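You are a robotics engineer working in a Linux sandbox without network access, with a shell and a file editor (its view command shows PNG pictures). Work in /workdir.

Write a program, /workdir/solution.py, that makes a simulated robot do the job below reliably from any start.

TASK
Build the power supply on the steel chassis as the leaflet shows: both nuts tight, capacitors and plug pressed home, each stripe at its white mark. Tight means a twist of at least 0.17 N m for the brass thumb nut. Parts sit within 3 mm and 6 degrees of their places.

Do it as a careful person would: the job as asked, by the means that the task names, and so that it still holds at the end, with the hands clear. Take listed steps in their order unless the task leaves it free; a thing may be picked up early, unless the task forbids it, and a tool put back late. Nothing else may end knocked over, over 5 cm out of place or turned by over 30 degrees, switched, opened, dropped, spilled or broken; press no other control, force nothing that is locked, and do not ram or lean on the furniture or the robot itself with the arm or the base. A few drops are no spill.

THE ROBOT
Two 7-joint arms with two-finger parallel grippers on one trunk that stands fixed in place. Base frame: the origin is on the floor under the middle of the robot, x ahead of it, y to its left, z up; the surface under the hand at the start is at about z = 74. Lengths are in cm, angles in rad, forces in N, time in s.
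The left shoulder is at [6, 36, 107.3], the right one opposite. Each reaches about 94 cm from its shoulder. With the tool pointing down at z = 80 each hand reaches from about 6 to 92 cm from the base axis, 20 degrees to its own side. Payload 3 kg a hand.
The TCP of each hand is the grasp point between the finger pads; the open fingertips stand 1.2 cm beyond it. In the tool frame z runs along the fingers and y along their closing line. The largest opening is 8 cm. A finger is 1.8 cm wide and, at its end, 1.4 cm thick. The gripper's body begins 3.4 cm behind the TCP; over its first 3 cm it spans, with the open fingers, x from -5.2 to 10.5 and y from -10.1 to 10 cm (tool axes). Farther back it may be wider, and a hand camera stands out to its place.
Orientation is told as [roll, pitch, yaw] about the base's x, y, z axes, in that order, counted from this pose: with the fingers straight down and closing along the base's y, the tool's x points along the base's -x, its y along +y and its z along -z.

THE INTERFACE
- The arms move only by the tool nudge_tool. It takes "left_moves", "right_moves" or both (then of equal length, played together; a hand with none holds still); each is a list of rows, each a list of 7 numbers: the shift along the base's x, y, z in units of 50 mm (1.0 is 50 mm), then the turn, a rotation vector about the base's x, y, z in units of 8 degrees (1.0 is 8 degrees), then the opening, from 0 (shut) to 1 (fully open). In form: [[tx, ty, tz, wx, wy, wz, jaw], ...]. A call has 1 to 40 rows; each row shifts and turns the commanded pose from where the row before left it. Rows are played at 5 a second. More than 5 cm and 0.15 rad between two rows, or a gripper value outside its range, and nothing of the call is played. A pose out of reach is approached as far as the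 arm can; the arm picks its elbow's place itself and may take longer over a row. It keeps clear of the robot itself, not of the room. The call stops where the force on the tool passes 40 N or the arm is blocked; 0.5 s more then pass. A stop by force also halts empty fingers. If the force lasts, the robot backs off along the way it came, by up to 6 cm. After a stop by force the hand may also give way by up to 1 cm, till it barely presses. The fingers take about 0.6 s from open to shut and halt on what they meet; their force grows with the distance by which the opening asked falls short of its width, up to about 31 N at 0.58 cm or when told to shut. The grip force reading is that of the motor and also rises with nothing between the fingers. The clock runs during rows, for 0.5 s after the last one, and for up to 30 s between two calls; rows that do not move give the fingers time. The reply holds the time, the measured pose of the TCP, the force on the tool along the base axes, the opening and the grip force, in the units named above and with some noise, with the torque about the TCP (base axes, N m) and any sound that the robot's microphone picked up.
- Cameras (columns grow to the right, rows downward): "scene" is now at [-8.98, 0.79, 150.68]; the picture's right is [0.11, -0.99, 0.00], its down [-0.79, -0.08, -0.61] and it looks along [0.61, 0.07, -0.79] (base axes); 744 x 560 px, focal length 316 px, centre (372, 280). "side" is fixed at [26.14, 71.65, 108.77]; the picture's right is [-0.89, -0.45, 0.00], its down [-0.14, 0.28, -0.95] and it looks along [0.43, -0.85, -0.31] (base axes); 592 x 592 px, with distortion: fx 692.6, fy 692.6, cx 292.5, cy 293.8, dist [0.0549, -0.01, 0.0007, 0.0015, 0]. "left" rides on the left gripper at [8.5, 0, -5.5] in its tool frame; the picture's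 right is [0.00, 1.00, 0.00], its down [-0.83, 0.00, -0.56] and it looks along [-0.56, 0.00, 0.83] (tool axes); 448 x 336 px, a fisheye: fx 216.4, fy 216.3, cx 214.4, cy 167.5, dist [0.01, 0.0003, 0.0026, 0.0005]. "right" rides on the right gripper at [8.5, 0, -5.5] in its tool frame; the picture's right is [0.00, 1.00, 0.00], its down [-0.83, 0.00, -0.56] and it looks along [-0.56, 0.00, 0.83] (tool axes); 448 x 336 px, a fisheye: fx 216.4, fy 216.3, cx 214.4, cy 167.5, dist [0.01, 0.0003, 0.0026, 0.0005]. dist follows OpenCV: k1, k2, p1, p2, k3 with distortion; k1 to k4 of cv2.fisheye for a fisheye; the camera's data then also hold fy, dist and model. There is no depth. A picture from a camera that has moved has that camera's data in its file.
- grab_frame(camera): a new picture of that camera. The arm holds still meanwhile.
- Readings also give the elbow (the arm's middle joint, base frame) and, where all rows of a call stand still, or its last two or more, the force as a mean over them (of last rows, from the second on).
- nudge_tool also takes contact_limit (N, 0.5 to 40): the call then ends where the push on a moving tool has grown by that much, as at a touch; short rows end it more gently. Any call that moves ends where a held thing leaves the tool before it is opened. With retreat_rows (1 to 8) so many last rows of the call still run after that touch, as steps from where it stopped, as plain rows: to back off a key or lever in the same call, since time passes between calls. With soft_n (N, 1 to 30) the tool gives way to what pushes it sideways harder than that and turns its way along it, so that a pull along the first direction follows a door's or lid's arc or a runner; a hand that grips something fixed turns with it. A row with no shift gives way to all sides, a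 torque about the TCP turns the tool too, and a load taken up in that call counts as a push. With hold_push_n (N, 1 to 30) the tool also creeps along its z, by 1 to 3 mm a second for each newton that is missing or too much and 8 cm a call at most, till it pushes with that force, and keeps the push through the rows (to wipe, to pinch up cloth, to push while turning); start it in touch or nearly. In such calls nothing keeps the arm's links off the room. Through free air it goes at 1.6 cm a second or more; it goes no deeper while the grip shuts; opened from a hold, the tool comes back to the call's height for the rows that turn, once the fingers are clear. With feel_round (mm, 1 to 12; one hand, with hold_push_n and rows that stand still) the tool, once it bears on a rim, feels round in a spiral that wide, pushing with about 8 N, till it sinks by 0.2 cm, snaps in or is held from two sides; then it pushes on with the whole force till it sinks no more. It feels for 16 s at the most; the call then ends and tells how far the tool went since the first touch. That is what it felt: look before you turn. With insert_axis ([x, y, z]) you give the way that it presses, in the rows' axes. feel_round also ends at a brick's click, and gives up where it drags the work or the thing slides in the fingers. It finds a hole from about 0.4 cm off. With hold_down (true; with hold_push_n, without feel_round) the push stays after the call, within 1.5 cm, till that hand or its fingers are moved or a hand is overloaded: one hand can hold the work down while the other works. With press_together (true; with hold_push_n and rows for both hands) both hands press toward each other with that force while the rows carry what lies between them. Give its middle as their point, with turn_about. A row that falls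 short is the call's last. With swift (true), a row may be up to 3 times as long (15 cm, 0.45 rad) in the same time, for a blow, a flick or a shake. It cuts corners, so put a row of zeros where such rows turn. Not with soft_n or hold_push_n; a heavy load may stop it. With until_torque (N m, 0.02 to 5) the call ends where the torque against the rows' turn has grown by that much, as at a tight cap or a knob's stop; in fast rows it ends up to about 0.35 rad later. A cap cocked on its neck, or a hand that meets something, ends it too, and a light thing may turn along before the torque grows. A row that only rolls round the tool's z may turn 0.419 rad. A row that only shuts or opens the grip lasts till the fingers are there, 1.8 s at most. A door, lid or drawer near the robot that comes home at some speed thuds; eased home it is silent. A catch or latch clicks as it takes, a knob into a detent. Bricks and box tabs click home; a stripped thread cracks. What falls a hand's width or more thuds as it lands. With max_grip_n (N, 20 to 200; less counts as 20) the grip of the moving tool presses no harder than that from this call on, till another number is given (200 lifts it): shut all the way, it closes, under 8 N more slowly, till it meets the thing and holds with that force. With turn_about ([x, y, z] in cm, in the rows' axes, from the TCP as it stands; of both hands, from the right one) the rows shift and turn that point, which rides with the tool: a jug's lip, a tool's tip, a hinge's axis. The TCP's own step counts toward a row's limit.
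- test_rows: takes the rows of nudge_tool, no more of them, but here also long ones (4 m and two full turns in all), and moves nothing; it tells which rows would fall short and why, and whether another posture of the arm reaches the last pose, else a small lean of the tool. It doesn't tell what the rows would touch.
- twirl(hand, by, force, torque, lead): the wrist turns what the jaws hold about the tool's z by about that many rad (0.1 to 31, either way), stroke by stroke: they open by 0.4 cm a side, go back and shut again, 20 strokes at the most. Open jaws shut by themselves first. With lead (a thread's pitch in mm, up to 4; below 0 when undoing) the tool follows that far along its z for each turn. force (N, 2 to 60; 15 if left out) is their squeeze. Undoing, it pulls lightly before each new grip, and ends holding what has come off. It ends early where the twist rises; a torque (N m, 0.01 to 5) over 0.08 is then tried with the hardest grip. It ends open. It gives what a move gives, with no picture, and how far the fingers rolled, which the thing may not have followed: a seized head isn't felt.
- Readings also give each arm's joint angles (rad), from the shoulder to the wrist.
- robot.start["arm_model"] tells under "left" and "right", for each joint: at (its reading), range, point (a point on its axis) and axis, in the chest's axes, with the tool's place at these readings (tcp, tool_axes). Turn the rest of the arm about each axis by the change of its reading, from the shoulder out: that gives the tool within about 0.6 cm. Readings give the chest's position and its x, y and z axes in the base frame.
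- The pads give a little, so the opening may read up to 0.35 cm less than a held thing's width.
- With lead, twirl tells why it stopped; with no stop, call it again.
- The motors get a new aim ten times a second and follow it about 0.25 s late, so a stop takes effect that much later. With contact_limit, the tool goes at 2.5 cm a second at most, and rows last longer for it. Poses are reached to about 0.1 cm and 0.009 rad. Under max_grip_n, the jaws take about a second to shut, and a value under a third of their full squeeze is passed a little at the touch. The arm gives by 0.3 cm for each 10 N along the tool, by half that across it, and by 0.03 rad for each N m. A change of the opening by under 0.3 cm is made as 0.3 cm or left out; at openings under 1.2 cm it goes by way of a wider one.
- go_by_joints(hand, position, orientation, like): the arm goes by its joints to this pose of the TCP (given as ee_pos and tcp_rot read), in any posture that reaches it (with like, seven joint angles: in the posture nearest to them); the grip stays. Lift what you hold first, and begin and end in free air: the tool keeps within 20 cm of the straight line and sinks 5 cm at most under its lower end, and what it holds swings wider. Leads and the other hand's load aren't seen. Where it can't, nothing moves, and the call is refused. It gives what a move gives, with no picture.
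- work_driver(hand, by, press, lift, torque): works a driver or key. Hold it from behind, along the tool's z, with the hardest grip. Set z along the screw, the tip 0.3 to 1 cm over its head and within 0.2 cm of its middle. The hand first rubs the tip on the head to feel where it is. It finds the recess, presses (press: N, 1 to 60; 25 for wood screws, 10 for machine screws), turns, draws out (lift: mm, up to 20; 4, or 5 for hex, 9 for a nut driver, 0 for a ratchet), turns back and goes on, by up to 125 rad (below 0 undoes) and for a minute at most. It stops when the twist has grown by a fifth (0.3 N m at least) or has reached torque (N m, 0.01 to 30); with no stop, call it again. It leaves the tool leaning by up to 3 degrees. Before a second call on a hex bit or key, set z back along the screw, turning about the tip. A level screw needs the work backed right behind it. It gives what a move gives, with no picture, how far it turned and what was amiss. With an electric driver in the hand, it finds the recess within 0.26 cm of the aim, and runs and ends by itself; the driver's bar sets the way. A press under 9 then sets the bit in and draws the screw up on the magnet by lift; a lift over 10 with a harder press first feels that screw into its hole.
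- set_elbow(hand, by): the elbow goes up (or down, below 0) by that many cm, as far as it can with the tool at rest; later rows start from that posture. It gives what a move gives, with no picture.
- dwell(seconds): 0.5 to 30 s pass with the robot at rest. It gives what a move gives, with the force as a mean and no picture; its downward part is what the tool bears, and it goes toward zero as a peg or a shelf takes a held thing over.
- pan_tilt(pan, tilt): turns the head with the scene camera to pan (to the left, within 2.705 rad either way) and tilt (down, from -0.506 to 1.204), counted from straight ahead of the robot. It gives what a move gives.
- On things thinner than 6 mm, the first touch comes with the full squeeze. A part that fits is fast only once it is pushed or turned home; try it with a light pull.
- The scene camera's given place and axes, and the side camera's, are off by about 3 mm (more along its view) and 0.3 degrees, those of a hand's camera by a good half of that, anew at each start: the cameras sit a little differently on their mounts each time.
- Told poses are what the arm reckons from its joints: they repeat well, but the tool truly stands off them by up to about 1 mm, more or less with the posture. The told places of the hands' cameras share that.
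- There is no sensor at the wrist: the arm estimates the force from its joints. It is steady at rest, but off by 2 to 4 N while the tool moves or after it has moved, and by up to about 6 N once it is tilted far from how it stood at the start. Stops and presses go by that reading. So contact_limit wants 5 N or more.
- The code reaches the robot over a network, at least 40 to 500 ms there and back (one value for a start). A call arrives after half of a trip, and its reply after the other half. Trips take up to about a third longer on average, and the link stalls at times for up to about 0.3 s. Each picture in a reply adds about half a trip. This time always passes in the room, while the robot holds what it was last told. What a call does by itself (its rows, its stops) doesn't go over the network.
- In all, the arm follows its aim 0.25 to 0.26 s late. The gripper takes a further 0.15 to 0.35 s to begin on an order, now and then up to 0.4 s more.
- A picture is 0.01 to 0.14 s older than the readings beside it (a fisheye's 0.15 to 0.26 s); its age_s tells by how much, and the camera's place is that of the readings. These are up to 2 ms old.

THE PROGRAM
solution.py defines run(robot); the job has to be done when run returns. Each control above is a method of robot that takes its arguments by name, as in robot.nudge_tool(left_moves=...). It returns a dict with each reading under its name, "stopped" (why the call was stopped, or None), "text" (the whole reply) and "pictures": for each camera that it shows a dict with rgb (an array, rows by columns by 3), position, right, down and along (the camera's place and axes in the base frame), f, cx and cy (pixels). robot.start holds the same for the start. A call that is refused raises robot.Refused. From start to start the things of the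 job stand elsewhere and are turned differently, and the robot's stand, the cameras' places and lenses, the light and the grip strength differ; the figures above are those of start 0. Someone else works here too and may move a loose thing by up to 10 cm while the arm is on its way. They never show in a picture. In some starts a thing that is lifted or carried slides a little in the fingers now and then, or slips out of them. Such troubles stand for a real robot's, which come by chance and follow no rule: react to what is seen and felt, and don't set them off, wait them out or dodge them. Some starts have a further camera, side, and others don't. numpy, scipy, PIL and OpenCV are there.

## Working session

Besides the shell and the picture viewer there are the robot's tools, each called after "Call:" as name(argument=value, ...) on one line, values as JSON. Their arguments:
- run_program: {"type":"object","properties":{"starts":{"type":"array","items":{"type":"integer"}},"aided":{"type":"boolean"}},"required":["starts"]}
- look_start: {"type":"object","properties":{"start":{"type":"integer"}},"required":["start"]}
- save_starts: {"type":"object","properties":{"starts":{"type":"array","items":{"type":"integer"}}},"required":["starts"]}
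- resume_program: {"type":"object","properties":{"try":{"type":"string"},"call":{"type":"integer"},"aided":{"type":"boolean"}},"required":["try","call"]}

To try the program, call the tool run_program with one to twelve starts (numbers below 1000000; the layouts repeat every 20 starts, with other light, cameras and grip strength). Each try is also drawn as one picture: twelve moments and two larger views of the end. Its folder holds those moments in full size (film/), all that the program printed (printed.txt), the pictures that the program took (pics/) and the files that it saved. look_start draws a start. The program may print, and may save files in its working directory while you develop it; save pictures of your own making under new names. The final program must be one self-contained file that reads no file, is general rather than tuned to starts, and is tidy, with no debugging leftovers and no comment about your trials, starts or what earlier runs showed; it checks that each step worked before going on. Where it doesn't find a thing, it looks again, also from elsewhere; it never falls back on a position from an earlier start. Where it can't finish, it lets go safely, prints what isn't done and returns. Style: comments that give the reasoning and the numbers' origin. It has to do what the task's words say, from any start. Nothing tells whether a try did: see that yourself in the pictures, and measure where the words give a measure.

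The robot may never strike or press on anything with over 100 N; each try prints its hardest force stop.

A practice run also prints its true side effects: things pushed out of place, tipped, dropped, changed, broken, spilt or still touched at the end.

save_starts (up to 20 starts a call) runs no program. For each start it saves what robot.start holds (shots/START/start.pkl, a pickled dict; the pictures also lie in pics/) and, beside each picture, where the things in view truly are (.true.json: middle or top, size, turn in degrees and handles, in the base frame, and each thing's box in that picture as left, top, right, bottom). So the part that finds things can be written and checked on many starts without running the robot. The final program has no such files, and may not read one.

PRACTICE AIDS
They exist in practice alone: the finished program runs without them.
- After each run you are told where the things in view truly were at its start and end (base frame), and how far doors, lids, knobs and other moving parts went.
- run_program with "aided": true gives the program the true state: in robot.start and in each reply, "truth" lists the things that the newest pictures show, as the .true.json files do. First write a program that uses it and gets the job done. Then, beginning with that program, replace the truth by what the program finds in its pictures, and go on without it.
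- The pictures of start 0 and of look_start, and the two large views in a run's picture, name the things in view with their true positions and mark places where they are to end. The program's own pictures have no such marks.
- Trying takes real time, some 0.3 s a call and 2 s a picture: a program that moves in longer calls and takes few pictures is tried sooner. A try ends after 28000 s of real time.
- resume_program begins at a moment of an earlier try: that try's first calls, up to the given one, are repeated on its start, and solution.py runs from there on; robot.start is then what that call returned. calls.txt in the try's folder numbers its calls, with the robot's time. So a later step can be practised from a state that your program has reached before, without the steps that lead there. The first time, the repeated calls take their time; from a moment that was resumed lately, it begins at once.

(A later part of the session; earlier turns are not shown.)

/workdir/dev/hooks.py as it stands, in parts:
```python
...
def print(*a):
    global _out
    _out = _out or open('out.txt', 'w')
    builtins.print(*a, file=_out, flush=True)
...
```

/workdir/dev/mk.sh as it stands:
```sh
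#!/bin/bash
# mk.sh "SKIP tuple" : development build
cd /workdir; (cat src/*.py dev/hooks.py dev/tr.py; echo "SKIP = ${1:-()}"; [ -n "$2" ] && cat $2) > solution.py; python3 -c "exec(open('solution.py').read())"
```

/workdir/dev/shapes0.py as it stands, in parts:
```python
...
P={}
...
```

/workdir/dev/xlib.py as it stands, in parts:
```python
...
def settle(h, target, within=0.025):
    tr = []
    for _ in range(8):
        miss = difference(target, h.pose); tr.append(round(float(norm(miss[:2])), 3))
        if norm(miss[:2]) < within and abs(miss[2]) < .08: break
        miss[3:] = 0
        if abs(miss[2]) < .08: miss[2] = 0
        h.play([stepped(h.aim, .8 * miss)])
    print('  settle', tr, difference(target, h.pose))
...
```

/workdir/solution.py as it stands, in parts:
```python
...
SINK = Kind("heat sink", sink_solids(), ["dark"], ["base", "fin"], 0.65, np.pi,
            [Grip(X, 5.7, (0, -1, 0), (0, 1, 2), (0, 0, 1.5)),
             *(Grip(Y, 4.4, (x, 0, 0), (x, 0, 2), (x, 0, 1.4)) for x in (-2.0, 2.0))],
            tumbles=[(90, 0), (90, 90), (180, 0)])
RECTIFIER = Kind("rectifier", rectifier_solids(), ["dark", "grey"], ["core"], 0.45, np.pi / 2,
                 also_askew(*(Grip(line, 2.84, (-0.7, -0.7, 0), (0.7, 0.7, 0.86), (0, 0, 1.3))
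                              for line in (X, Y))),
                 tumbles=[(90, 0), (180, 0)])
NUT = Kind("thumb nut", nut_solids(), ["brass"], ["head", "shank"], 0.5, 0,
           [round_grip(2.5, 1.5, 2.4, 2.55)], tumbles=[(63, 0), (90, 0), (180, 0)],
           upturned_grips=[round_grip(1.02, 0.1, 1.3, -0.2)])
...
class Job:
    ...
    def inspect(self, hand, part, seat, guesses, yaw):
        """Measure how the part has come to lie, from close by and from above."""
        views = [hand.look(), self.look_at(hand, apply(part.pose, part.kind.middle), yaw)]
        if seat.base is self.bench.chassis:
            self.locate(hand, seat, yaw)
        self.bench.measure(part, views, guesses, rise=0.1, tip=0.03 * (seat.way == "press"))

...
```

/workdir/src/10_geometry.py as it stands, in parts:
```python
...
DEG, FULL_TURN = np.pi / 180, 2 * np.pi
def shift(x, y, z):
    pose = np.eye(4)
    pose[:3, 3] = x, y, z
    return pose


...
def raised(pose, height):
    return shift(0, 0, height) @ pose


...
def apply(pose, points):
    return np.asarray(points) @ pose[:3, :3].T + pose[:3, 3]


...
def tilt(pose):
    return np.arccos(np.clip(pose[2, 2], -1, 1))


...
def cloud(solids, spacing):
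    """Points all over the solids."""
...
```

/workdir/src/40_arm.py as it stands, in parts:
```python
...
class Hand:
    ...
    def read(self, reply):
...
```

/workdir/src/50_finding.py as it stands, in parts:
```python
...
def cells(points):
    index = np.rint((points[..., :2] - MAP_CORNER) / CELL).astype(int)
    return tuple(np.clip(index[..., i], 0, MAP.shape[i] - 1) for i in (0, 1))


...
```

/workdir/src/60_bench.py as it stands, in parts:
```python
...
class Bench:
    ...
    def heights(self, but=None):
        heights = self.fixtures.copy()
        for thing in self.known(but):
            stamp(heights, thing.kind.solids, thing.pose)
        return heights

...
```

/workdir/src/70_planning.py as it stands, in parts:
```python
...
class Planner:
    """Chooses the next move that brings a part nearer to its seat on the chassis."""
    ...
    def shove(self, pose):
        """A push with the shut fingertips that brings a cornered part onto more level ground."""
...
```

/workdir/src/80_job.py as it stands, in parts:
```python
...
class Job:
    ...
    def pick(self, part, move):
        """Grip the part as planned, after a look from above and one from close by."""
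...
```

```bash
cd /workdir && cat src/10_geometry.py src/20_shapes.py src/25_kinds.py src/40_arm.py
```

```text
from collections import namedtuple
from contextlib import suppress
from copy import copy
from functools import lru_cache, partial
from itertools import islice, product

import cv2
import numpy as np
from numpy.linalg import inv, norm
from scipy.optimize import least_squares
from scipy.spatial.transform import Rotation

# ---------------------------------------------------------------------------- poses
# Lengths are in cm, angles in rad, forces in N. A pose is a 4 x 4 matrix, in the base's axes
# but with z counted from the table's top.

DEG, FULL_TURN = np.pi / 180, 2 * np.pi


def shift(x, y, z):
    pose = np.eye(4)
    pose[:3, 3] = x, y, z
    return pose


def turn(x=0.0, y=0.0, z=0.0):
    """A turn about x, then y, then z."""
    pose = np.eye(4)
    pose[:3, :3] = Rotation.from_euler("xyz", [x, y, z]).as_matrix()
    return pose


def placed(pose, point):
    """The same attitude at another point."""
    pose = pose.copy()
    pose[:3, 3] = point
    return pose


def raised(pose, height):
    return shift(0, 0, height) @ pose


def at_height(pose, z):
    return raised(pose, z - pose[2, 3])


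def apply(pose, points):
    return np.asarray(points) @ pose[:3, :3].T + pose[:3, 3]


def difference(a, b):
    """The shift and the rotation vector that lead from pose b to pose a."""
    return np.r_[a[:3, 3] - b[:3, 3], Rotation.from_matrix(a[:3, :3] @ b[:3, :3].T).as_rotvec()]


def stepped(pose, step):
    """The pose after a step as difference() gives it."""
    pose = shift(*step[:3]) @ pose
    pose[:3, :3] = Rotation.from_rotvec(step[3:]).as_matrix() @ pose[:3, :3]
    return pose


def apart(a, b):
    """The distance of two poses, seen from above."""
    return norm(a[:2, 3] - b[:2, 3])


def heading(pose, axis=0):
    return np.arctan2(pose[1, axis], pose[0, axis])


def tilt(pose):
    return np.arccos(np.clip(pose[2, 2], -1, 1))


def wrap(angle, period=2 * np.pi):
    return (angle + period / 2) % period - period / 2


DOWN = turn(y=np.pi)   # the tool with its fingers down and its camera toward the robot
FULL_OPENING = 8.0


# A solid is a box, or the upright cylinder inside it. Faces of one paint are taken to have
# about the same colour; a faceted solid is lit differently on faces that look different ways.
Solid = namedtuple("Solid", "low high round paint faceted")


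def box(paint, x, y, z, faceted=True):
    """x, y and z are ranges; a single number h stands for -h to h."""
    ends = np.array([(-e, e) if np.isscalar(e) else sorted(e) for e in (x, y, z)], np.float32)
    return Solid(ends[:, 0], ends[:, 1], False, paint, faceted)


def around(middle, half):
    return middle - half, middle + half


def rod(paint, radius, z, x=0.0, y=0.0, faceted=True):
    return box(paint, around(x, radius), around(y, radius), z, faceted)._replace(round=True)


def spot(paint, radius, z, x=0.0, y=0.0, layer=1):
    """A round print, or a hole's mouth, on a face at height z; higher layers cover lower."""
    return rod(paint, radius, around(z, 0.002 * layer), x, y, faceted=False)


def bounds(solids):
    return np.min([s.low for s in solids], 0), np.max([s.high for s in solids], 0)


def corners(solid):
    """Points whose hull is the solid."""
    angles = np.arange(16) * np.pi / 8
    rim = np.c_[np.cos(angles), np.sin(angles)] if solid.round else product((-1, 1), repeat=2)
    unit = np.array([(x, y, z) for x, y in rim for z in (-1, 1)])
    return solid.low + (unit + 1) / 2 * (solid.high - solid.low)


def cloud(solids, spacing):
    """Points all over the solids."""
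    points = []
    for solid in solids:
        counts = np.ceil((solid.high - solid.low) / spacing).astype(int) + 1
        unit = np.array(list(product(*(np.linspace(-1, 1, n) for n in counts))))
        unit = unit[(abs(unit) == 1).any(1)]
        if solid.round:
            unit[:, :2] /= np.maximum(norm(unit[:, :2], axis=1, keepdims=True), 1)
        points.append(solid.low + (unit + 1) / 2 * (solid.high - solid.low))
    return np.vstack(points)

# ---------------------------------------------------------------------------- shapes
# The kit's sizes, as measured in close pictures. Each part's origin is the middle of its foot;
# that of the chassis is on the table, under the middle of its circuit board.

PLATE_TOP, BOARD_TOP, BLOCK_TOP, PEG_TOP = 1.6, 2.4, 1.4, 2.2
PLATE_MIDDLE, PLATE_HALF = (-8, 0), (11.41, 5.92)
LONG_STUD, SHORT_STUD = (-15.4, 0, 6.2), (-7.4, 0, 3.4)   # their tips, on the chassis
CAPACITOR_SEATS, PLUG_SEAT = (3.5, -0.5), -4.3            # along the chassis's y
CAPACITOR_RESTS, PLUG_REST = (0.0, 6.0), -5.8             # along the wooden block's y
PLUG_PINS = -0.762, -0.254, 0.762                         # 5.08 mm pitch; the gap is the key


def chassis_solids():
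    """The plate's edges are bevelled; this is the sharp box that looks most like it."""
    return [box("steel", *map(around, PLATE_MIDDLE, PLATE_HALF), (0.4, 1.57)),
            box("green", 3.1, 5.6, (1.57, BOARD_TOP)),
            *(rod("stud", 0.24, (1.57, z), x, faceted=False) for x, _, z in (LONG_STUD, SHORT_STUD))]


def board_print():
    """The top of the circuit board, then the flat marks on it."""
    top, flat = BOARD_TOP, around(BOARD_TOP, 0.002)
    solids = [box("face", 2.95, (-5.4, 5.45), flat),
              *(box("track", around(x, 0.115), (-3.7, 5), flat, False) for x in (-2.5, 2.5))]
    holes = [(x, PLUG_SEAT) for x in PLUG_PINS]
    for y in CAPACITOR_SEATS:
        solids += [spot("ring", 1.565, top, y=y), spot("inside", 1.505, top, y=y, layer=2),
                   box("white", 0.62, around(y - 1.85, 0.215), flat, False)]
        holes += [(0, y - 0.5), (0, y + 0.5)]
    for x, y in holes:
        solids += [spot("pad", 0.223, top, x, y, layer=3), spot("hole", 0.143, top, x, y, layer=4)]
    return solids


def block_print():
    """The top of the wooden block, then the mouths of its holes."""
    return [box("face", 2.5, 8.2, around(BLOCK_TOP, 0.002)),
            *(spot(f"rest {y}", 0.735, BLOCK_TOP, y=y) for y in CAPACITOR_RESTS),
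            *(spot("holes", 0.205, BLOCK_TOP, x, PLUG_REST) for x in PLUG_PINS)]


def block_solids():
    return [box("wood", 2.8, 8.5, (0, BLOCK_TOP)), *block_print()[1:]]


def disc_solids(radius):
    return [rod("disc", radius, (0, 0.29), faceted=False), spot("hole", 0.29, 0.29)]


def transformer_solids():
    """The winding's rounded edge is drawn in steps."""
    edge, height = 0.68, 3.0
    steps = [(2.21 + edge * np.cos(angle), edge * (1 - np.sin(angle)))
             for angle in np.radians([10, 30, 45, 60, 75, 90])]
    return [*(rod("copper", radius, (z, height - z), faceted=False) for radius, z in steps),
            rod("tape", 2.91, (1.05, 2.02), faceted=False), spot("core", 1.34, height),
            spot("eye", 0.47, height, layer=2), spot("hole", 0.23, height, layer=3)]


def sink_solids():
    return [box("base", 2.84, 2.195, (0, 0.21)), spot("hole", 0.35, 0.21),
            *(box("fin", around(side * x, 0.07), 2.2, (0, 2.06))
              for side in (-1, 1) for x in (1.68, 2.22, 2.78))]


def rectifier_solids():
    top, tabs = 0.865, (0.865, 1.87)
    solids = [box("case", 1.42, 1.42, (0, top)), box("core", 0.945, 0.945, around(top, 0.002), False),
              spot("eye", 0.41, top, layer=2), spot("hole", 0.33, top, layer=3)]
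    for side in (-1, 1):
        solids += [box("tab", (side * 0.6, side * 1.24), around(side, 0.04), tabs),
                   box("tab", around(-side, 0.04), (side * 0.6, side * 1.24), tabs)]
    return solids


def nut_solids():
    return [rod("head", 1.266, (1.48, 2.4)), rod("shank", 0.51, (0, 1.48)),
            *(spot("hole", 0.257, z) for z in (0, 2.4))]


def capacitor_solids():
    """The stripe faces -y, as the white marks lie; it is drawn as a thinner rod that peeps out."""
    return [rod("sleeve", 1.49, (0.08, 4.12)), rod("sleeve", 1.41, (0, 4.2)), spot("lid", 1.17, 4.2),
            rod("stripe", 1.35, (0.19, 4.01), y=-0.17, faceted=False),
            box("tab", 0.465, (-0.79, -1.49), around(4.2, 0.02), False),
            *(rod("pin", 0.07, (-0.6, 0), y=y, faceted=False) for y in (-0.5, 0.5))]


def plug_solids():
    """The wire entries face -y, off the board's edge."""
    solids = [box("body", 1.183, 0.671, (0, 1.79))]
    for x in PLUG_PINS:
        solids += [rod("pin", 0.07, (-0.69, 0), x, faceted=False), spot("screw", 0.165, 1.79, x),
                   box("entry", around(x, 0.177), around(-0.671, 0.002), (0.535, 1.025), False)]
    return solids


def finger_solids(opening):
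    """In the tool's axes; a finger thickens toward its root."""
    solids = []
    for side in (-1, 1):
        face = side * opening / 2
        solids += [box("pad", 0.92, (face - side * 0.05, face + side * 1.5), (-0.8, 1.22)),
                   box("neck", 1.05, (face + side * 0.2, face + side * 2.2), (-0.6, -1.8)),
                   box("root", 1.1, (face + side * 0.2, face + side * 2.8), (-1.5, -3.4))]
    return solids


def palm_solids():
    return [box("palm", 2.3, 10.15, (-3.35, -6))]


def body_solids():
    """All of the hand behind the fingers, and the last link of the wrist with its handle."""
    return [*palm_solids(), box("palm", 3.2, 10.15, (-6, -11)),
            box("socket", (-5.25, -2.3), 2, (-4.5, -9)), rod("wrist", 6, (-11, -29)),
            box("handle", (-9.3, -4), 2.4, (-12, -14.5)),
            box("camera", (2.3, 8), 4.5, (-3.5, -6)), box("camera", (8, 9.2), 4.5, (-4.5, -6)),
            box("camera", (3.2, 10.5), 4.5, (-6, -9))]


# ---------------------------------------------------------------------------- kinds of parts

def resting(solids, pose):
    """The pose with this attitude in which the solids rest on the origin."""
    points = apply(pose, np.vstack([corners(solid) for solid in solids]))
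    low, high = points.min(0), points.max(0)
    return shift(*-(low + high)[:2] / 2, -low[2]) @ pose


def on_side(solids, *turns):
    """How the solids rest after each of these turns, in degrees about x and their own z."""
    return [resting(solids, turn(x=x * DEG) @ turn(z=z * DEG)) for x, z in turns]


X, Y, Z = (1, 0, 0), (0, 1, 0), (0, 0, 1)


class Grip(namedtuple("Grip", "line width low high point makeshift askew", defaults=[False, 0.0])):
    """Where a part can be held: the pads close along line (None: any way across a round part) on
    faces that reach from low to high, best with the TCP at point. A makeshift grip is only good
    for getting the part out of a corner; jaws that come askew turn the part as they close."""

    def heading(self, pose):
        """The heading of the line, or None for an upright round part."""
        if self.line:
            x, y, _ = pose[:3, :3] @ self.line
            return np.arctan2(y, x)
        return None if abs(pose[2, 2]) > np.cos(0.12) else heading(pose, 2) + np.pi / 2

    def span(self):
        """The opening at which the pads, 1.8 cm wide, first touch."""
        return (self.width + 1.8 * abs(np.sin(self.askew))) / np.cos(self.askew)

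    def bite(self, held):
        """How far the faces reach in under the pads; held is the part's pose in the tool's axes."""
        faces = list(product(*map(np.unique, np.linspace(self.low, self.high, 7).T)))
        x, _, z = apply(held, faces).T
        return np.minimum(0.9 - abs(x), np.minimum(1.2 - z, z + 0.8)).max()

    def squeezed(self, tool, pose):
        """The part in the tool's axes once the jaws have shut: in their middle, and square to them."""
        held, middle = inv(tool) @ pose, np.mean([self.low, self.high], 0)
        line = held[:3, :3] @ self.line if self.line else Y - held[1, 2] * held[:3, 2]
        squared = stepped(held, [0, 0, 0, *Rotation.align_vectors([Y], [line * line[1]])[0].as_rotvec()])
        return shift(*apply(held, middle) * [1, 0, 1] - apply(squared, middle)) @ squared


def round_grip(width, low, high, height):
    return Grip(None, width, (0, 0, low), (0, 0, high), (0, 0, height))


def also_askew(*grips):
    return [*grips, *(grip._replace(makeshift=True, askew=angle * DEG)
                      for grip in grips for angle in (-30, -15, 15, 30))]


class Kind:
    """What is known of a part beforehand.

    The paints named in marks have the first of its colours, by which it is found; usual_match is how well its
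    drawing tends to match a picture. It looks the same after a turn by period about its z (0:
    after any). rests are the ways it is laid out, tumbles those that only a fall leads to.
    """

    def __init__(self, name, solids, colours, marks, usual_match, period,
                 grips=(), rests=(np.eye(4),), tumbles=(), upturned_grips=()):
        self.name, self.solids, self.usual_match = name, solids, usual_match
        self.colours, self.colour = colours, colours[0]
        self.period, self.grips, self.rests = period, grips, list(rests)
        self.tumbles, self.upturned_grips = on_side(solids, *tumbles), upturned_grips or grips
        paints = list(dict.fromkeys(solid.paint for solid in solids))
        self.marked_faces = [1 + 3 * paints.index(mark) + side for mark in marks for side in range(3)]
        self.marked = [solid for solid in solids if solid.paint in marks]
        self.middle = np.mean(bounds(self.marked), 0)
        self.points = np.vstack([corners(solid) for solid in solids])
        self.pins = self.points[self.points[:, 2] < -0.1]

    def leans(self, pose):
        """Whether it lies as it would not on something level."""
        return min(abs(tilt(pose) - tilt(rest)) for rest in self.rests + self.tumbles) > 0.1


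def nearest_alike(pose, other, period):
    """Of the poses that differ by whole periods about their z, the one that is turned least from the other."""
    (a, b), (c, d) = (inv(other) @ pose)[:2, :2]
    angle = np.arctan2(c - b, a + d)
    return pose @ turn(z=(wrap(angle, period) if period else 0) - angle)


def disc_kind(name, radius, colour):
    return Kind(name, disc_solids(radius), [colour], ["disc"], 0.6, 0,
                [round_grip(2 * radius, 0, 0.29, 0.75)], [np.eye(4), shift(0, 0, PEG_TOP)])


CHASSIS = Kind("chassis", chassis_solids(), ["green", "grey"], ["green"], 0.45, FULL_TURN)
BLOCK = Kind("wooden block", block_solids(), ["wood", "brass"], ["wood"], 0.65, FULL_TURN)
RUBBER_DISC, STEEL_DISC = DISCS = disc_kind("rubber disc", 2.6, "dark"), disc_kind("steel disc", 2.4, "grey")
TRANSFORMER = Kind("transformer", transformer_solids(), ["orange", "brass"], ["copper"], 0.32, 0,
                   [round_grip(5.8, 1.0, 1.6, 1.6)], tumbles=[(90, 0)])
SINK = Kind("heat sink", sink_solids(), ["dark"], ["base", "fin"], 0.65, np.pi,
            [Grip(X, 5.7, (0, -1, 0), (0, 1, 2), (0, 0, 1.5)),
             *(Grip(Y, 4.4, (x, 0, 0), (x, 0, 2), (x, 0, 1.4)) for x in (-2.0, 2.0))],
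            tumbles=[(90, 0), (90, 90), (180, 0)])
RECTIFIER = Kind("rectifier", rectifier_solids(), ["dark", "grey"], ["core"], 0.45, np.pi / 2,
                 also_askew(*(Grip(line, 2.84, (-0.7, -0.7, 0), (0.7, 0.7, 0.86), (0, 0, 1.3))
                              for line in (X, Y))),
                 tumbles=[(90, 0), (180, 0)])
NUT = Kind("thumb nut", nut_solids(), ["brass"], ["head", "shank"], 0.5, 0,
           [round_grip(2.5, 1.5, 2.4, 2.55)], tumbles=[(63, 0), (90, 0), (180, 0)],
           upturned_grips=[round_grip(1.02, 0.1, 1.3, -0.2)])
CAPACITOR = Kind("capacitor", capacitor_solids(), ["blue"], ["sleeve"], 0.4, FULL_TURN,
                 also_askew(round_grip(3.0, 1.0, 3.6, 2.7),
                            Grip(Z, 4.2, (-1.3, -1.3, 2.1), (1.3, 1.3, 2.1), (0, 0, 2.1), True)),
                 [shift(0, 0, BLOCK_TOP), *on_side(capacitor_solids(), (90, 90), (90, -90))],
                 tumbles=[(90, 0), (90, 180), (180, 0)])
PLUG = Kind("plug", plug_solids(), ["orange"], ["body"], 0.45, FULL_TURN,
            also_askew(Grip(X, 2.37, (0, -0.65, 0), (0, 0.65, 1.75), (0, 0, 1.1)),
                       Grip(Y, 1.35, (-1.1, 0, 0), (1.1, 0, 1.75), (0, 0, 1.1)),
                       Grip(Z, 1.8, (-1.1, -0.65, 0.9), (1.1, 0.65, 0.9), (0, 0, 0.9), True)),
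            [shift(0, 0, BLOCK_TOP), *on_side(plug_solids(), (90, 180))],
            tumbles=[(90, 0), (90, 90), (90, -90), (180, 0)])

# ---------------------------------------------------------------------------- the arms

EMPTY = 0.1     # jaws that are shut on nothing read less than this
TABLE = 74.0    # about; each hand measures it in its own reckoning when its camera is calibrated
WRIST = 0, 0, -25, 1    # in the tool's axes


def attitude(yaw, lean=0.0, roll=0.0):
    """The tool turned about the vertical and leaning about its closing line."""
    return turn(z=yaw) @ turn(x=roll) @ turn(y=lean) @ DOWN


def yaw_of(tool):
    return heading(tool, 1) - np.pi / 2


class Chain:
    """An arm's joints, to foresee how it will stand at a pose."""

    def __init__(self, start, side):
        model = start["arm_model"][side]
        chest = raised(shift(*start["chest position"]), -TABLE)
        chest[:3, :3] = np.transpose(start["chest axes"])
        self.rest, self.limits = np.array(model["at"]), np.array(model["range"])
        self.points = apply(chest, model["point"])
        self.axes = model["axis"] @ chest[:3, :3].T
        tool = shift(*model["tcp"])
        tool[:3, :3] = Rotation.from_matrix(np.transpose(model["tool_axes"])).as_matrix()
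        self.tool = chest @ tool
        self.joints = self.rest

    def forward(self, joints):
        """The tool's pose, and a point on each joint with its axis."""
        turns = Rotation.from_rotvec(self.axes * (joints - self.rest)[:, None]).as_matrix()
        moved, points, axes = np.eye(4), [], []
        for point, axis, rotation in zip(self.points, self.axes, turns):
            points.append(apply(moved, point))
            axes.append(moved[:3, :3] @ axis)
            moved[:3, :3] = moved[:3, :3] @ rotation
            moved[:3, 3] = points[-1] - moved[:3, :3] @ point
        return moved @ self.tool, np.array(points), np.array(axes)

    def follow(self, joints, poses):
        """The joints after passing through the poses with the least motion, or None."""
        scale = np.array([0.03] * 3 + [1] * 3)      # a radian counts as much as a link's length
        for pose in [*poses, *poses[-1:] * 4]:
            tool, points, axes = self.forward(joints)
            miss = scale * difference(pose, tool)
            effect = scale * np.hstack([np.cross(axes, tool[:3, 3] - points), axes])
            joints = joints + effect @ np.linalg.solve(effect.T @ effect + 1e-3 * np.eye(6), miss)
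        return joints if norm(miss) < 0.01 else None

    def slack(self, joints):
        """The yaw that would bring the last joint to the middle of its range."""
        return (self.limits[6].mean() - joints[6]) * np.sign(self.axes[6, 2])

    def middle_yaw(self, pose):
        """The tool's yaw at this place that has the last joint in the middle of its range."""
        def bearing(tool):
            x, y, _ = tool[:3, 3] - self.points[0]
            return np.arctan2(y, x)
        return wrap(yaw_of(self.tool)) + bearing(pose) - bearing(self.tool) + self.slack(self.rest)

    def coordinates(self, pose):
        """Place, yaw, lean and roll. The yaw is counted so that it never passes the wrist's stops;
        half a turn off the middle, it counts to the side to which the wrist is wound now."""
        yaw, roll, lean = Rotation.from_matrix((pose @ DOWN)[:3, :3]).as_euler("ZXY")
        middle = self.middle_yaw(pose) - 0.15 * self.slack(self.joints)
        return np.r_[pose[:3, 3], middle + wrap(yaw - middle), lean, roll]

    def line(self, start, end, stride, swing=0.13):
        """Poses from start to end, at most stride cm and swing rad apart. The way bows out where
        the wrist would pass within 32 cm of the shoulder; from 24 cm the elbow folds no farther."""
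        start, end = self.coordinates(start), self.coordinates(end)
        count = max(norm((end - start)[:3]) / stride, norm((end - start)[3:]) / swing, 1)
        while True:
            poses = np.array([placed(attitude(*step[3:]), step[:3])
                              for step in np.linspace(start, end, int(np.ceil(count)) + 1)])
            wrists = (poses @ WRIST)[:, :2] - self.points[0, :2]
            reach = norm(wrists, axis=1)
            poses[:, :2, 3] += wrists * np.maximum(min(32, reach[0], reach[-1]) / reach - 1, 0)[:, None]
            excess = norm(np.diff(poses[:, :3, 3], axis=0), axis=1).max() / stride
            if excess < 1.01:
                return list(poses[1:])
            count *= excess


class Setback(Exception):
    """A step went wrong in a way that a new look and another try may mend."""


class OutOfReach(Setback):
    """A setback that another posture of the arm may mend."""

    def __init__(self):
        super().__init__("the arm fell short")


class Mishap(Setback):
    """A setback by which things near the hand may have been moved."""


class Hand:
    """One arm with its gripper and camera."""

    ROW_UNITS = np.array([5] * 3 + [8 * DEG] * 3)

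    def __init__(self, robot, side):
        self.robot, self.side, self.table = robot, side, TABLE
        self.chain = Chain(robot.start, side)
        # Its load; that part's pose in the tool's axes; a view, and that pose, as it was gripped.
        self.part = self.held = self.as_gripped = None
        self.read(robot.start)
        self.jaw = FULL_OPENING
        self.mount = inv(raised(self.pose, TABLE)) @ told_camera(robot.start["pictures"][side])
        self.parked = False

    def read(self, reply):
        position, angles, self.force, self.moment, self.chain.joints = (
            np.array(reply[f"{self.side}_{name}"])
            for name in ("ee_pos", "tcp_rot", "wrist_force", "moment", "joint angles"))
        self.pose = raised(shift(*position), -self.table) @ turn(*angles) @ DOWN
        self.opening = reply[f"{self.side}_width"]
        self.reply = reply
        if self.part:
            self.part.pose = self.pose @ self.held
        return reply["stopped"] or ""

    def play(self, poses, **options):
        """Pass through the poses, a row for each. Tells whether it stopped early."""
        for first in range(0, len(poses), 40):
            way = [self.pose, *poses[first:first + 40]]
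            rows = [[*(difference(b, a) / self.ROW_UNITS).round(5).tolist(), self.jaw / FULL_OPENING]
                    for a, b in zip(way, way[1:])]
            stopped = self.read(self.robot.nudge_tool(**{f"{self.side}_moves": rows}, **options))
            if self.part and (self.opening < EMPTY or "left the tool" in stopped):
                raise Mishap(f"the {self.part.kind.name} slipped out")
            if stopped or not self.is_at(way[-1], 2):
                return bool(stopped)
        return False

    def move(self, *targets, stride=3.0, **options):
        """Go straight from target to target; a last row stands still, so that the arm is at rest."""
        poses = [self.pose]
        for target in targets:
            poses += self.chain.line(poses[-1], target, stride)
        return self.play(poses[1:] + poses[-1:], **options)

    def stand(self, rows=2, **options):
        return self.play([self.pose] * rows, **options)

    def set_jaws(self, opening):
        self.jaw = min(float(opening), FULL_OPENING)
        self.stand(3)

    def rest(self, seconds):
        self.read(self.robot.dwell(seconds=seconds))

    def look(self):
        """A picture is up to 0.26 s older than the readings, so the arm has to rest first."""
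        self.rest(0.5)
        picture = self.robot.grab_frame(camera=self.side)["pictures"][self.side]
        return View(picture, self.side, self.pose, self.mount, self.opening)

    def is_at(self, target, within=0.5):
        miss = difference(target, self.pose)
        return norm(miss[:3]) < within and norm(miss[3:]) < 0.06

    def approach(self, target):
        """A slow move near things, which has to arrive; it would stop at a touch."""
        touched = all(self.move(target, stride=0.45, contact_limit=10) for _ in range(2))
        if not self.is_at(target):
            raise Mishap("the hand met something") if touched else OutOfReach()

    def settle(self, target, within=0.035):
        """The joints stick and leave the tool up to 1 mm off: shift it sideways till it is there."""
        for _ in range(5):
            miss = difference(target, self.pose)[:2]
            if norm(miss) < within:
                break
            self.play([shift(*0.85 * miss, 0) @ self.pose])

    def lower(self, height, stride=0.15, limit=6):
        """Straight down till a touch. The force reading drifts on the way, so a stop counts only
        if a second one comes at the same place. Gives how far above the height it ends."""
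        stopped = False
        for _ in range(3):
            start = self.pose
            drop = start[2, 3] - height
            steps = np.linspace(0, -drop, int(abs(drop) / stride) + 2)[1:]
            if stopped:     # it may bear on something already
                steps = np.r_[np.arange(-0.06, max(-drop, -0.31), -0.06), steps[steps < -0.35], -drop]
            stopped = self.play([raised(start, step) for step in steps], contact_limit=limit)
            if not stopped or start[2, 3] - self.pose[2, 3] < 0.1 or self.pose[2, 3] < height + 0.1:
                break
        return self.pose[2, 3] - height

    def feel(self, width, push):
        """Press down and feel round, in a spiral so many mm wide, for the way in."""
        self.stand(5, hold_push_n=push, feel_round=width, insert_axis=[0, 0, -1])

    def twirl(self, angle):
        """Run a nut down its M5 thread, whose pitch is 0.8 mm. Tells whether it came to a stop."""
        stopped = self.read(self.robot.twirl(hand=self.side, by=angle, torque=0.25, lead=0.8))
        self.jaw = self.opening
        return bool(stopped)

    def wring(self):
        """Turn a nut on with the full grip, up to 0.3 N m, near which the pads slip. Gives the twist.

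        The joints' friction adds about 0.1 N m to the reading, so that is first read with open
        jaws; and a reading scatters by 0.05 N m, so three in a row are averaged.
        """
        def twist():
            self.play([self.pose @ turn(z=angle) for angle in (0.025, 0.05)])
            return self.moment[2]

        self.move(self.pose @ turn(z=-1.1))
        idle = np.mean([twist() for _ in range(7)][2:])
        self.set_jaws(0)
        twists = []
        while len(twists) < 6 or len(twists) < 13 and np.mean(twists[-3:]) < 0.3:
            twists.append(twist() - idle)
        trace("wring", idle, np.array(twists))
        return np.convolve(twists, np.ones(3) / 3, "valid").max()

    def raise_elbow(self):
        """Turns of the tool let the arm's plane tip to the side, where reach and clearance are
        unknown. Tells whether that had to be mended."""
        tipped = abs(np.sin(self.chain.joints[1:3]).prod()) > 0.22
        if tipped:
            self.read(self.robot.set_elbow(hand=self.side, by=30))
        return tipped

    def unwind(self, pose):
        """Go by the joints to a pose with the tool down, into the posture that the plans foresee."""
        like = self.chain.follow(self.chain.rest, self.chain.line(self.chain.tool, pose, 5))
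        self.read(self.robot.go_by_joints(
            hand=self.side, position=raised(pose, self.table)[:3, 3].tolist(), orientation=[0, 0, 0],
            like=(self.chain.rest if like is None else like).tolist()))
```

```bash
cd /workdir && cat tmp/p5.py; cat tmp/g1.py; cat dev/rl.py; cat dev/hooks.py dev/tr.py dev/drop.py; cat tmp/pall.sh
```

```text
# planner with a part fallen somewhere on its way
s=open('/workdir/tmp/p1.py').read(); exec(s[:s.index("def simulate")])
rng=np.random.default_rng(int(sys.argv[1])); ims=[]; only=sys.argv[2]
def fall(b,part,seat):
    h=b.heights(but=part); K=part.kind
    R=[r for r in K.rests if tilt(r)>1]+K.tumbles+([] if len(K.pins) else [np.eye(4)])
    for _ in range(400):
        u=rng.uniform(0,1); m=part.pose[:2,3]*u+(1-u)*(b.chassis.pose@seat.pose)[:2,3]+rng.normal(0,2.5,2); k=rng.integers(len(R))
        p=shift(*m,0)@turn(z=rng.uniform(0,7))@R[k]
        c=cells(apply(p,cloud(K.solids,.3)))
        if np.ptp(h[c])<=0.05 and p[0,3]>MAP[b.mat][:,0].min()-2: return raised(p,h[c].max()),k
    return None,0
def solve(b,hands,part,seat):
    o=''
    for i in range(6):
        pl=Planner(b,hands,part,seat).next_move(part.pose)
        if not pl: return o+'FAIL'
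        part.pose=pl[0].goal; o+=pl[1].way[0]
        if pl[1] is seat or pl[1].way=='stand': return o
    return o+'LOOP'
from collections import Counter
C=Counter()
for k in map(int,sys.argv[3:]):
    b,hands,foot,T=truthbench(k); S=steps(b.chassis)
    for kind,seat in S:
        part=[t for t in b.of_kind(kind) if t.seat is None][0]; p0=part.pose
        for n in range(2*(only=='all')+5*(kind.name[:3] in only)):
            part.pose=p0; p,r=fall(b,part,seat)
            if p is None: continue
            part.pose=p; o=solve(b,hands,part,seat); C[kind.name[:3]+str(round(tilt(p)/DEG))+':'+o]+=1
            if o[-4:] in('FAIL','LOOP'):
                im=hmap(b); i,j=cells(part.pose[:3,3]); i,j=339-int(i),479-int(j); cv2.circle(im,(j,i),18,(255,255,255),1); im=cv2.resize(np.pad(im,((60,60),(60,60),(0,0)))[i:i+120,j:j+120],None,fx=1.6,fy=1.6); cv2.putText(im,f'{k}{kind.name[:3]}{round(tilt(p)/DEG)}/{r} {o}',(2,12),0,.45,(255,255,255)); ims.append(im)
        part.seat=seat.pose; part.pose=b.chassis.pose@seat.pose
print(' '.join(f'{k}={v}' for k,v in sorted(C.items())))
if ims: tile(ims[:21],7,f'tmp/m{sys.argv[1]}.png')
exec(open('/workdir/dev/rl.py').read())
R=Run('/workdir/runs/020_start66')
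def trace(w,*a):
    if w=='search': print(a[0].kind.name,[(s.pose[:3,3].round(1),round(tilt(s.pose)/DEG),round(s.score,2)) for s in a[1][:3]])
n=int(re.search(r'#(\d+) search',open(R.d+'/out.txt').read())[1])
sv=[R.view(i) for i in R.pics() if i<=n]
b=Bench(); t0=time.time(); b.map_surroundings(sv); b.search(sv,b.things); print(time.time()-t0)
b2=R.bench(270); b2.mat,b2.fixtures=b.mat,b.fixtures
d=min(b2.of_kind(RUBBER_DISC),key=lambda t:norm(t.pose[:2,3]-[52.9,23.7])); d.pose=None; d.bound_for=b2.chassis.pose@shift(-15.4,0,4.9)
ids=[i for i in R.pics() if 256<i<272]; print(ids); t0=time.time()
b2.search([R.view(i) for i in ids],[d],fallen=True); print(time.time()-t0)
# offline: views from a run's log
exec(open('/workdir/dev/v1.py').read())
import re
exec(open('/workdir/dev/ll.py').read())
class Run:
    def __init__(s,d):
        s.L=loadlog(d); s.d=d
        st=s.L[0][2]; s.mount={}; s.table={'left':74,'right':74}
        for side in ('left','right'):
            s.mount[side]=inv(s.tool(st,side,0))@told_camera(st['pictures'][side])
        if os.path.exists(d+'/cal.pk'):
            for side,(m,t) in pickle.load(open(d+'/cal.pk','rb')).items(): s.mount[side]=m; s.table[side]=t
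    def tool(s,r,side,table): return raised(shift(*r[side+'_ee_pos']),-table)@turn(*r[side+'_tcp_rot'])@DOWN
    def reading(s,i):
        while 'left_ee_pos' not in s.L[i][2]: i-=1
        return s.L[i][2]
    def side(s,i): return s.L[i][1]['camera']
    def view(s,i):
        side=s.side(i); r=s.reading(i-1)
        return View(s.L[i][2]['pictures'][side],side,s.tool(r,side,s.table[side]),s.mount[side],r[side+'_width'])
    def truth(s,i,name):
        while not any(t['name']==name for t in s.L[i][2].get('truth',[]) or []): i-=1
        return [tpose(t) for t in s.L[i][2]['truth'] if t['name']==name]
    def pics(s): return [i for i,l in enumerate(s.L) if l[0]=='grab_frame']
    def bench(s,i):
        b=Bench(); T=[]
        for l in s.L[:i+1]:
            new=l[2].get('truth') or []
            for name in {t['name'] for t in new}:
                n=[t for t in new if t['name']==name]; old=[t for t in T if t['name']==name]; cnt=2 if name in('rubber disc','brass thumb nut','blue capacitor') else 1
                old=sorted(old,key=lambda o:-min(norm(np.subtract(o['centre'],t['centre'])) for t in n))[:cnt-len(n)]
                T=[t for t in T if t['name']!=name]+n+old
        for name,K in KN.items():
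            for th,t in zip(b.of_kind(K),[t for t in T if t['name']==name]): th.pose=tpose(t)
        return b
    def survey(s):
        n=int(re.search(r'#(\d+) search',open(s.d+'/out.txt').read())[1]); return [s.view(i) for i in s.pics() if i<=n]
    def full(s,i):
        f=s.d+'/map.pk'
        if not os.path.exists(f):
            b=s.bench(80); b.map_surroundings(s.survey()); b.map_peg_board(); pickle.dump((b.mat,b.fixtures),open(f,'wb'))
        b=s.bench(i); b.mat,b.fixtures=pickle.load(open(f,'rb'))
        for t in b.things: t.last_seen=t.pose
        return b
    def hands(s):
        class Rb: start=s.L[0][2]
        return Hand(Rb,'left'),Hand(Rb,'right')

# ---- dev hooks
import pickle, time, builtins
_out = None
def print(*a):
    global _out
    _out = _out or open('out.txt', 'w')
    builtins.print(*a, file=_out, flush=True)
np.set_printoptions(precision=3, suppress=True, linewidth=220)
PLAIN = ('stops so far', 'stopped', 'time', 'left_', 'right_', 'chest', 'head pan', 'left joints allow', 'right joints allow')
class Spy:
    def __init__(s, robot):
        s._r = robot; s.start = robot.start; s.Refused = robot.Refused; s.n = 0; s.truth = {}; s.log = []; s.last = robot.start; s.pics = 0
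        s.note(robot.start); s.log.append(('start', {}, robot.start))
    def note(s, r):
        for t in r.get('truth', []) or []:
            s.truth.setdefault(t['name'], [])
            s.truth[t['name']] = [u for u in s.truth[t['name']] if norm(np.subtract(u['centre'], t['centre'])) > 1] + [t]
        if 'truth' in r: s.fresh = r['truth']
    def __getattr__(s, name):
        f = getattr(s._r, name)
        def call(**k):
            r = f(**k); s.n += 1; s.note(r); s.log.append((name, k, r))
            if 'left_ee_pos' in r: s.last = r
            if name == 'grab_frame': s.pics += 1
            extra = [l for l in r['text'].split('\n') if l.strip() and not l.startswith(PLAIN)]
            if (extra or r['stopped']) and name not in ('grab_frame', 'set_elbow'): print(f'   [{s.n} {name} t={r.get("time")}]', (r['stopped'] or '').split('): ')[-1].split('; the comm')[0].replace('the force on the tool changed by as much as was asked', 'touch')[:100], '|', ' / '.join(extra)[:420])
            return r
        return call
    def save(s):
        for i in range(0, len(s.log), 150): pickle.dump(s.log[i:i + 150], open(f'log{i // 150:02d}.pk', 'wb'))
def show(h, tag=''):
    print(f'{tag:14s} #{h.robot.n} t={h.reply["time"]} {h.side[0]} p', h.pose[:3, 3].round(2), 'F', h.force, 'M', h.reply[h.side + '_moment'], 'w', h.opening, 'g', h.reply[h.side + '_grasp_force'])
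# ---- dev trace
KN = {'steel chassis': CHASSIS, 'capacitor block': BLOCK, 'rubber disc': RUBBER_DISC, 'steel disc': STEEL_DISC, 'ring transformer': TRANSFORMER, 'finned heat sink': SINK, 'square rectifier': RECTIFIER, 'brass thumb nut': NUT, 'blue capacitor': CAPACITOR, 'orange terminal plug': PLUG}
def fmt(a):
    if isinstance(a, Hand): return f'{a.side[0]} p{fmt(a.pose[:3, 3])} F{a.force} w{a.opening}'
    if isinstance(a, np.ndarray) and a.ndim == 1: return '[' + ' '.join(f'{x:.2f}'.replace('0.', '.', 1 if abs(x) < 1 else 0) for x in a) + ']'
    if isinstance(a, (float, np.floating)): return f'{a:.2f}'
    return str(a)
def vs(kind, pose):
    c = apply(pose, np.mean(bounds(kind.solids), 0) if kind is not CHASSIS else [-8, 0, 3.1]) + [0, 0, 74]
    T = [t for t in getattr(SPY, 'fresh', []) if KN.get(t['name']) is kind]
    if not T: return fmt(c - [0, 0, 74])
    t = min(T, key=lambda t: norm(t['centre'] - c)); return fmt(c - [0, 0, 74]) + ' err' + fmt(c - t['centre']) + (f' y{t["yaw"]:.0f}' if kind.period else '') + (f' t{t["tilt"]}' if t['tilt'] > 1 else '')
def trace(tag, *a):
    if tag == 'search':
        f = sorted(filter(None, a[1]), key=lambda s: -s.score)
        a = [a[0].kind.name, *([vs(f[0].kind, f[0].pose), 'tilt', round(tilt(f[0].pose) / DEG), np.array([s.score for s in f[:4]])] if f else [])]
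    elif tag == 'move':
        p, m, s = a; pl = m.place
        a = ['=====', p.kind.name, m.hand.side, s.way, 'grip', [*p.kind.grips, m.grip].index(m.grip), 'gap', m.gap, 'bite', m.grip.bite(inv(pl) @ m.goal), 'cost', m.cost, m.hand.chain.coordinates(m.pick), m.hand.chain.coordinates(pl)]
    elif tag == 'cal':
        CAL[a[0].side] = a[0].mount, a[0].table; pickle.dump(CAL, open('cal.pk', 'wb')); a = [a[0].side, *a[1:]]
    elif a and isinstance(a[0], Thing): a = [a[0].kind.name[:6], vs(a[0].kind, a[1]), *a[2:]]
    print(f'#{SPY.n}', tag, *map(fmt, a))
CAL = {}
def skip(n): return n in SKIP
_run = run
def run(robot):
    global SPY
    SPY = Spy(robot)
    try: _run(SPY)
    except BaseException:
        import traceback; print(traceback.format_exc()); raise
    finally: SPY.save(); print('END', SPY.n, SPY.pics, SPY.last['time'], time.process_time())
# dev: let each part fall once
_play = Hand.play; RNG = np.random.default_rng(); DROPPED = set()
def play(self, poses, **options):
    if self.part and id(self.part) not in DROPPED and self.part.kind.name[:3] in DROP and not options and apart(poses[-1], self.pose) > 5:
        DROPPED.add(id(self.part)); far = apart(poses[-1], self.pose) * RNG.uniform(0.1, 1)
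        k = min(next(i for i, p in enumerate(poses) if apart(p, self.pose) >= far), 37)
        way = [self.pose, *poses[:k + 1], *poses[k + 1:k + 2], poses[min(k + 1, len(poses) - 1)]]
        rows = [[*(difference(b, a) / self.ROW_UNITS).round(5).tolist(), (self.opening + 0.7) / 8 * (i >= k - 1)] for i, (a, b) in enumerate(zip(way, way[1:]))]
        self.read(self.robot.nudge_tool(**{f"{self.side}_moves": rows})); print(f'#{SPY.n} DROP', self.part.kind.name)
        return _play(self, [self.pose] * 4)
    return _play(self, poses, **options)
Hand.play = play
_persist = Job.persist
def persist(self, step, needed=()):
    ok = _persist(self, step, needed)
    if not ok and getattr(step, 'func', None) == self.install:
        bad = self.bench.lost() or [t for t in self.bench.loose() if t.kind is step.args[0]][:1]
        print('GIVEUP', [t.kind.name for t in bad])
        if self.bench.chassis in bad or step.args[0] in (RUBBER_DISC, TRANSFORMER, SINK): return False
        for t in bad: self.bench.things.remove(t)
        return True
    return ok
Job.persist = persist
DROP = 'rub tra ste hea rec thu cap plu'
python3 tmp/p1.py a 0 1 2 3 4 5 6 7 8 9 > tmp/pa.txt 2>&1 & python3 tmp/p1.py b 10 11 12 13 14 15 16 17 18 19 > tmp/pb.txt 2>&1; wait; cat tmp/pa.txt tmp/pb.txt | sed 's/rub:[LR]b0..n* //g; s/ste:[LR]b0..n* //; s/, /,/g; s/\[55,-35\]/+/g; s/\[-35,55\]/-/g'
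```

```bash
cd /workdir && python3 - <<'E'
s=open('tmp/p5.py').read()
s=s.replace("""        if not pl: return o+'FAIL'
""","""        if not pl:
            t0=time.time(); m=Planner(b,hands,part,seat).shove(part.pose)
            if not m: return o+'FAIL'
            d=m.place[:3,3]-m.pick[:3,3]; d*=1-0.5/norm(d); print('shove',part.kind.name,round(tilt(part.pose)/DEG),part.pose[:3,3].round(1),m.pick[:3,3].round(1),d.round(1),round(time.time()-t0,1))
            part.pose=shift(*d)@part.pose; h=b.heights(but=part); P=apply(part.pose,cloud(part.kind.solids,.3)); part.pose=raised(part.pose,(h[cells(P)]-P[:,2]).max()); o+='S'; continue
""").replace("range(6):","range(8):")
open('tmp/p6.py','w').write(s)
E
cat dev/v1.py | head -30; (timeout 560 python3 tmp/p6.py 1 all 0 2 4 6 > tmp/a.txt 2>&1 & timeout 560 python3 tmp/p6.py 2 all 1 3 5 7 > tmp/b.txt 2>&1; wait); cat tmp/a.txt tmp/b.txt
```

```text
import sys,glob,time,pickle,os,json
os.environ['OMP_NUM_THREADS']='1'; os.environ['OPENBLAS_NUM_THREADS']='1'
sys.path.insert(0,'/workdir/dev')
from ortho import load,truth,tile
for f in sorted(glob.glob('/workdir/src/*.py')): exec(compile(open(f).read(),f,'exec'))
np.set_printoptions(precision=3,suppress=True,linewidth=200)
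s=open('/workdir/dev/vis0.py').read(); exec(s[s.index('a=np.arctan2'):])
def tpose(t):
    n=t['name']; c=np.array(t['centre']); y=t['yaw']*DEG
    if n=='blue capacitor': return shift(*c)@(turn(z=y+np.pi/2)@turn(x=-np.pi/2)@turn(z=np.pi/2) if t['tilt']>45 else turn(z=y+np.pi))@shift(0,0,-1.8)
    if n=='orange terminal plug': return shift(*c)@turn(z=y)@turn(x=t['tilt']*DEG)@turn(z=np.pi)@shift(0,0,-.55)
    return shift(*c[:2],t['foot_top_z'][0])@turn(z=y)
SOL={'steel chassis':chassis_solids(),'rubber disc':disc_solids(2.6),'steel disc':disc_solids(2.4),'ring transformer':transformer_solids(),'finned heat sink':sink_solids(),'square rectifier':rectifier_solids(),'brass thumb nut':nut_solids(),'blue capacitor':capacitor_solids(),'orange terminal plug':plug_solids(),'capacitor block':block_solids()}
KN={'steel chassis':CHASSIS,'capacitor block':BLOCK,'rubber disc':RUBBER_DISC,'steel disc':STEEL_DISC,'ring transformer':TRANSFORMER,'finned heat sink':SINK,'square rectifier':RECTIFIER,'brass thumb nut':NUT,'blue capacitor':CAPACITOR,'orange terminal plug':PLUG}
PAL={'grey':(190,190,190),'mat':(120,110,60),'green':(0,200,0),'blue':(255,0,0),'orange':(0,90,255),'brass':(0,255,255),'wood':(120,160,220),'dark':(0,0,0)}
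def classes(v):
    im=np.zeros((336,448,3),np.uint8)
    for n,c in PAL.items(): im[v.colours[n]]=c
    im[~v.clear]=(90,0,90); return im[::-1,::-1].copy()
def pic(v): return v.rgb[::-1,::-1,::-1].astype(np.uint8).copy()
def trace(*a): pass
_tp=tpose
def tpose(t): return raised(_tp(t),-74)@shift(8*(t['name']=='steel chassis'),0,0)
def oldview(f):
    r,p=load(f); return r,View(p,None,raised(toolof(r),-74),inv(toolof(r))@told_camera(p),r['width'])
def err(K,pose,T):
    n=[k for k,v in KN.items() if v is K][0]
    tt=min((t for t in T if t['name']==n),key=lambda t:apart(tpose(t),pose),default=None)
    if tt is None: return 99,0
    d=difference(pose,tpose(tt))
shove thumb nut 63 [56.5 -8.   0.5] [59.6 -9.3  2.7] [-6.  0.  0.] 1.1
shove thumb nut 63 [40.3 -3.5  0.5] [41.8 -5.   2.9] [-1.6  5.8  0. ] 1.2
cap180:lls=2 cap180:ls=5 cap90:ls=6 cap90:s=3 hea0:t=1 hea90:llt=2 hea90:lt=5 plu180:llls=1 plu90:llllls=1 plu90:lllls=1 plu90:ls=4 plu90:s=1 rec0:t=3 rec180:lllt=1 rec180:llt=2 rec90:llt=1 rec90:lt=1 rub0:t=16 ste0:t=8 thu0:s=7 thu180:lllls=1 thu180:llls=1 thu63:Sls=2 thu63:ls=2 thu90:lls=3 tra0:t=5 tra90:lt=3
shove steel disc 0 [65.7 11.4  0. ] [61.1 12.7  1.3] [ 2.4 -0.6  0. ] 0.8
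shove rectifier 90 [55.8  2.   3. ] [53.5  5.3  5. ] [ 4.2 -4.2  0. ] 0.8
shove rectifier 90 [60.  -2.3  1.4] [60.4  1.6  2.9] [ 0. -4.  0.] 0.9
shove thumb nut 90 [49.2 -8.8  1.3] [52.1 -6.9  2.5] [-2.  -3.5  0. ] 0.8
shove thumb nut 90 [ 44.9 -20.7   1.3] [ 45.  -22.5   2.7] [-1.6  5.8  0. ] 0.9
cap180:lls=2 cap180:ls=2 cap90:ls=10 cap90:s=2 hea180:lllt=2 hea180:llt=2 hea90:lt=4 plu180:llls=1 plu90:lllls=1 plu90:llls=2 plu90:ls=3 plu90:s=1 rec0:t=1 rec180:llllt=1 rec180:lllt=1 rec90:SSllt=1 rec90:llt=4 rub0:t=16 ste0:SFAIL=1 ste0:t=7 thu0:s=1 thu180:lllls=1 thu180:llls=2 thu180:lls=1 thu63:ls=7 thu90:Slls=1 thu90:Sls=1 thu90:lls=1 thu90:ls=1 tra0:t=1 tra90:llt=3 tra90:lt=4
```

```bash
cd /workdir && cat > dev/shv.py <<'E'
# dev: force one shove per kind
_adv = Job.advance; SHOVED = set()
def advance(self, part, seat):
    import inspect
    if inspect.stack()[1].function == 'install' and part.kind in (SINK, RECTIFIER, NUT) and part.kind not in SHOVED:
        SHOVED.add(part.kind); return False
    return _adv(self, part, seat)
Job.advance = advance
E
dev/mk.sh "(0,1,2,3,7,8,9,10)" dev/shv.py; wc solution.py
```

```text
  2248  13876 112480 solution.py
```

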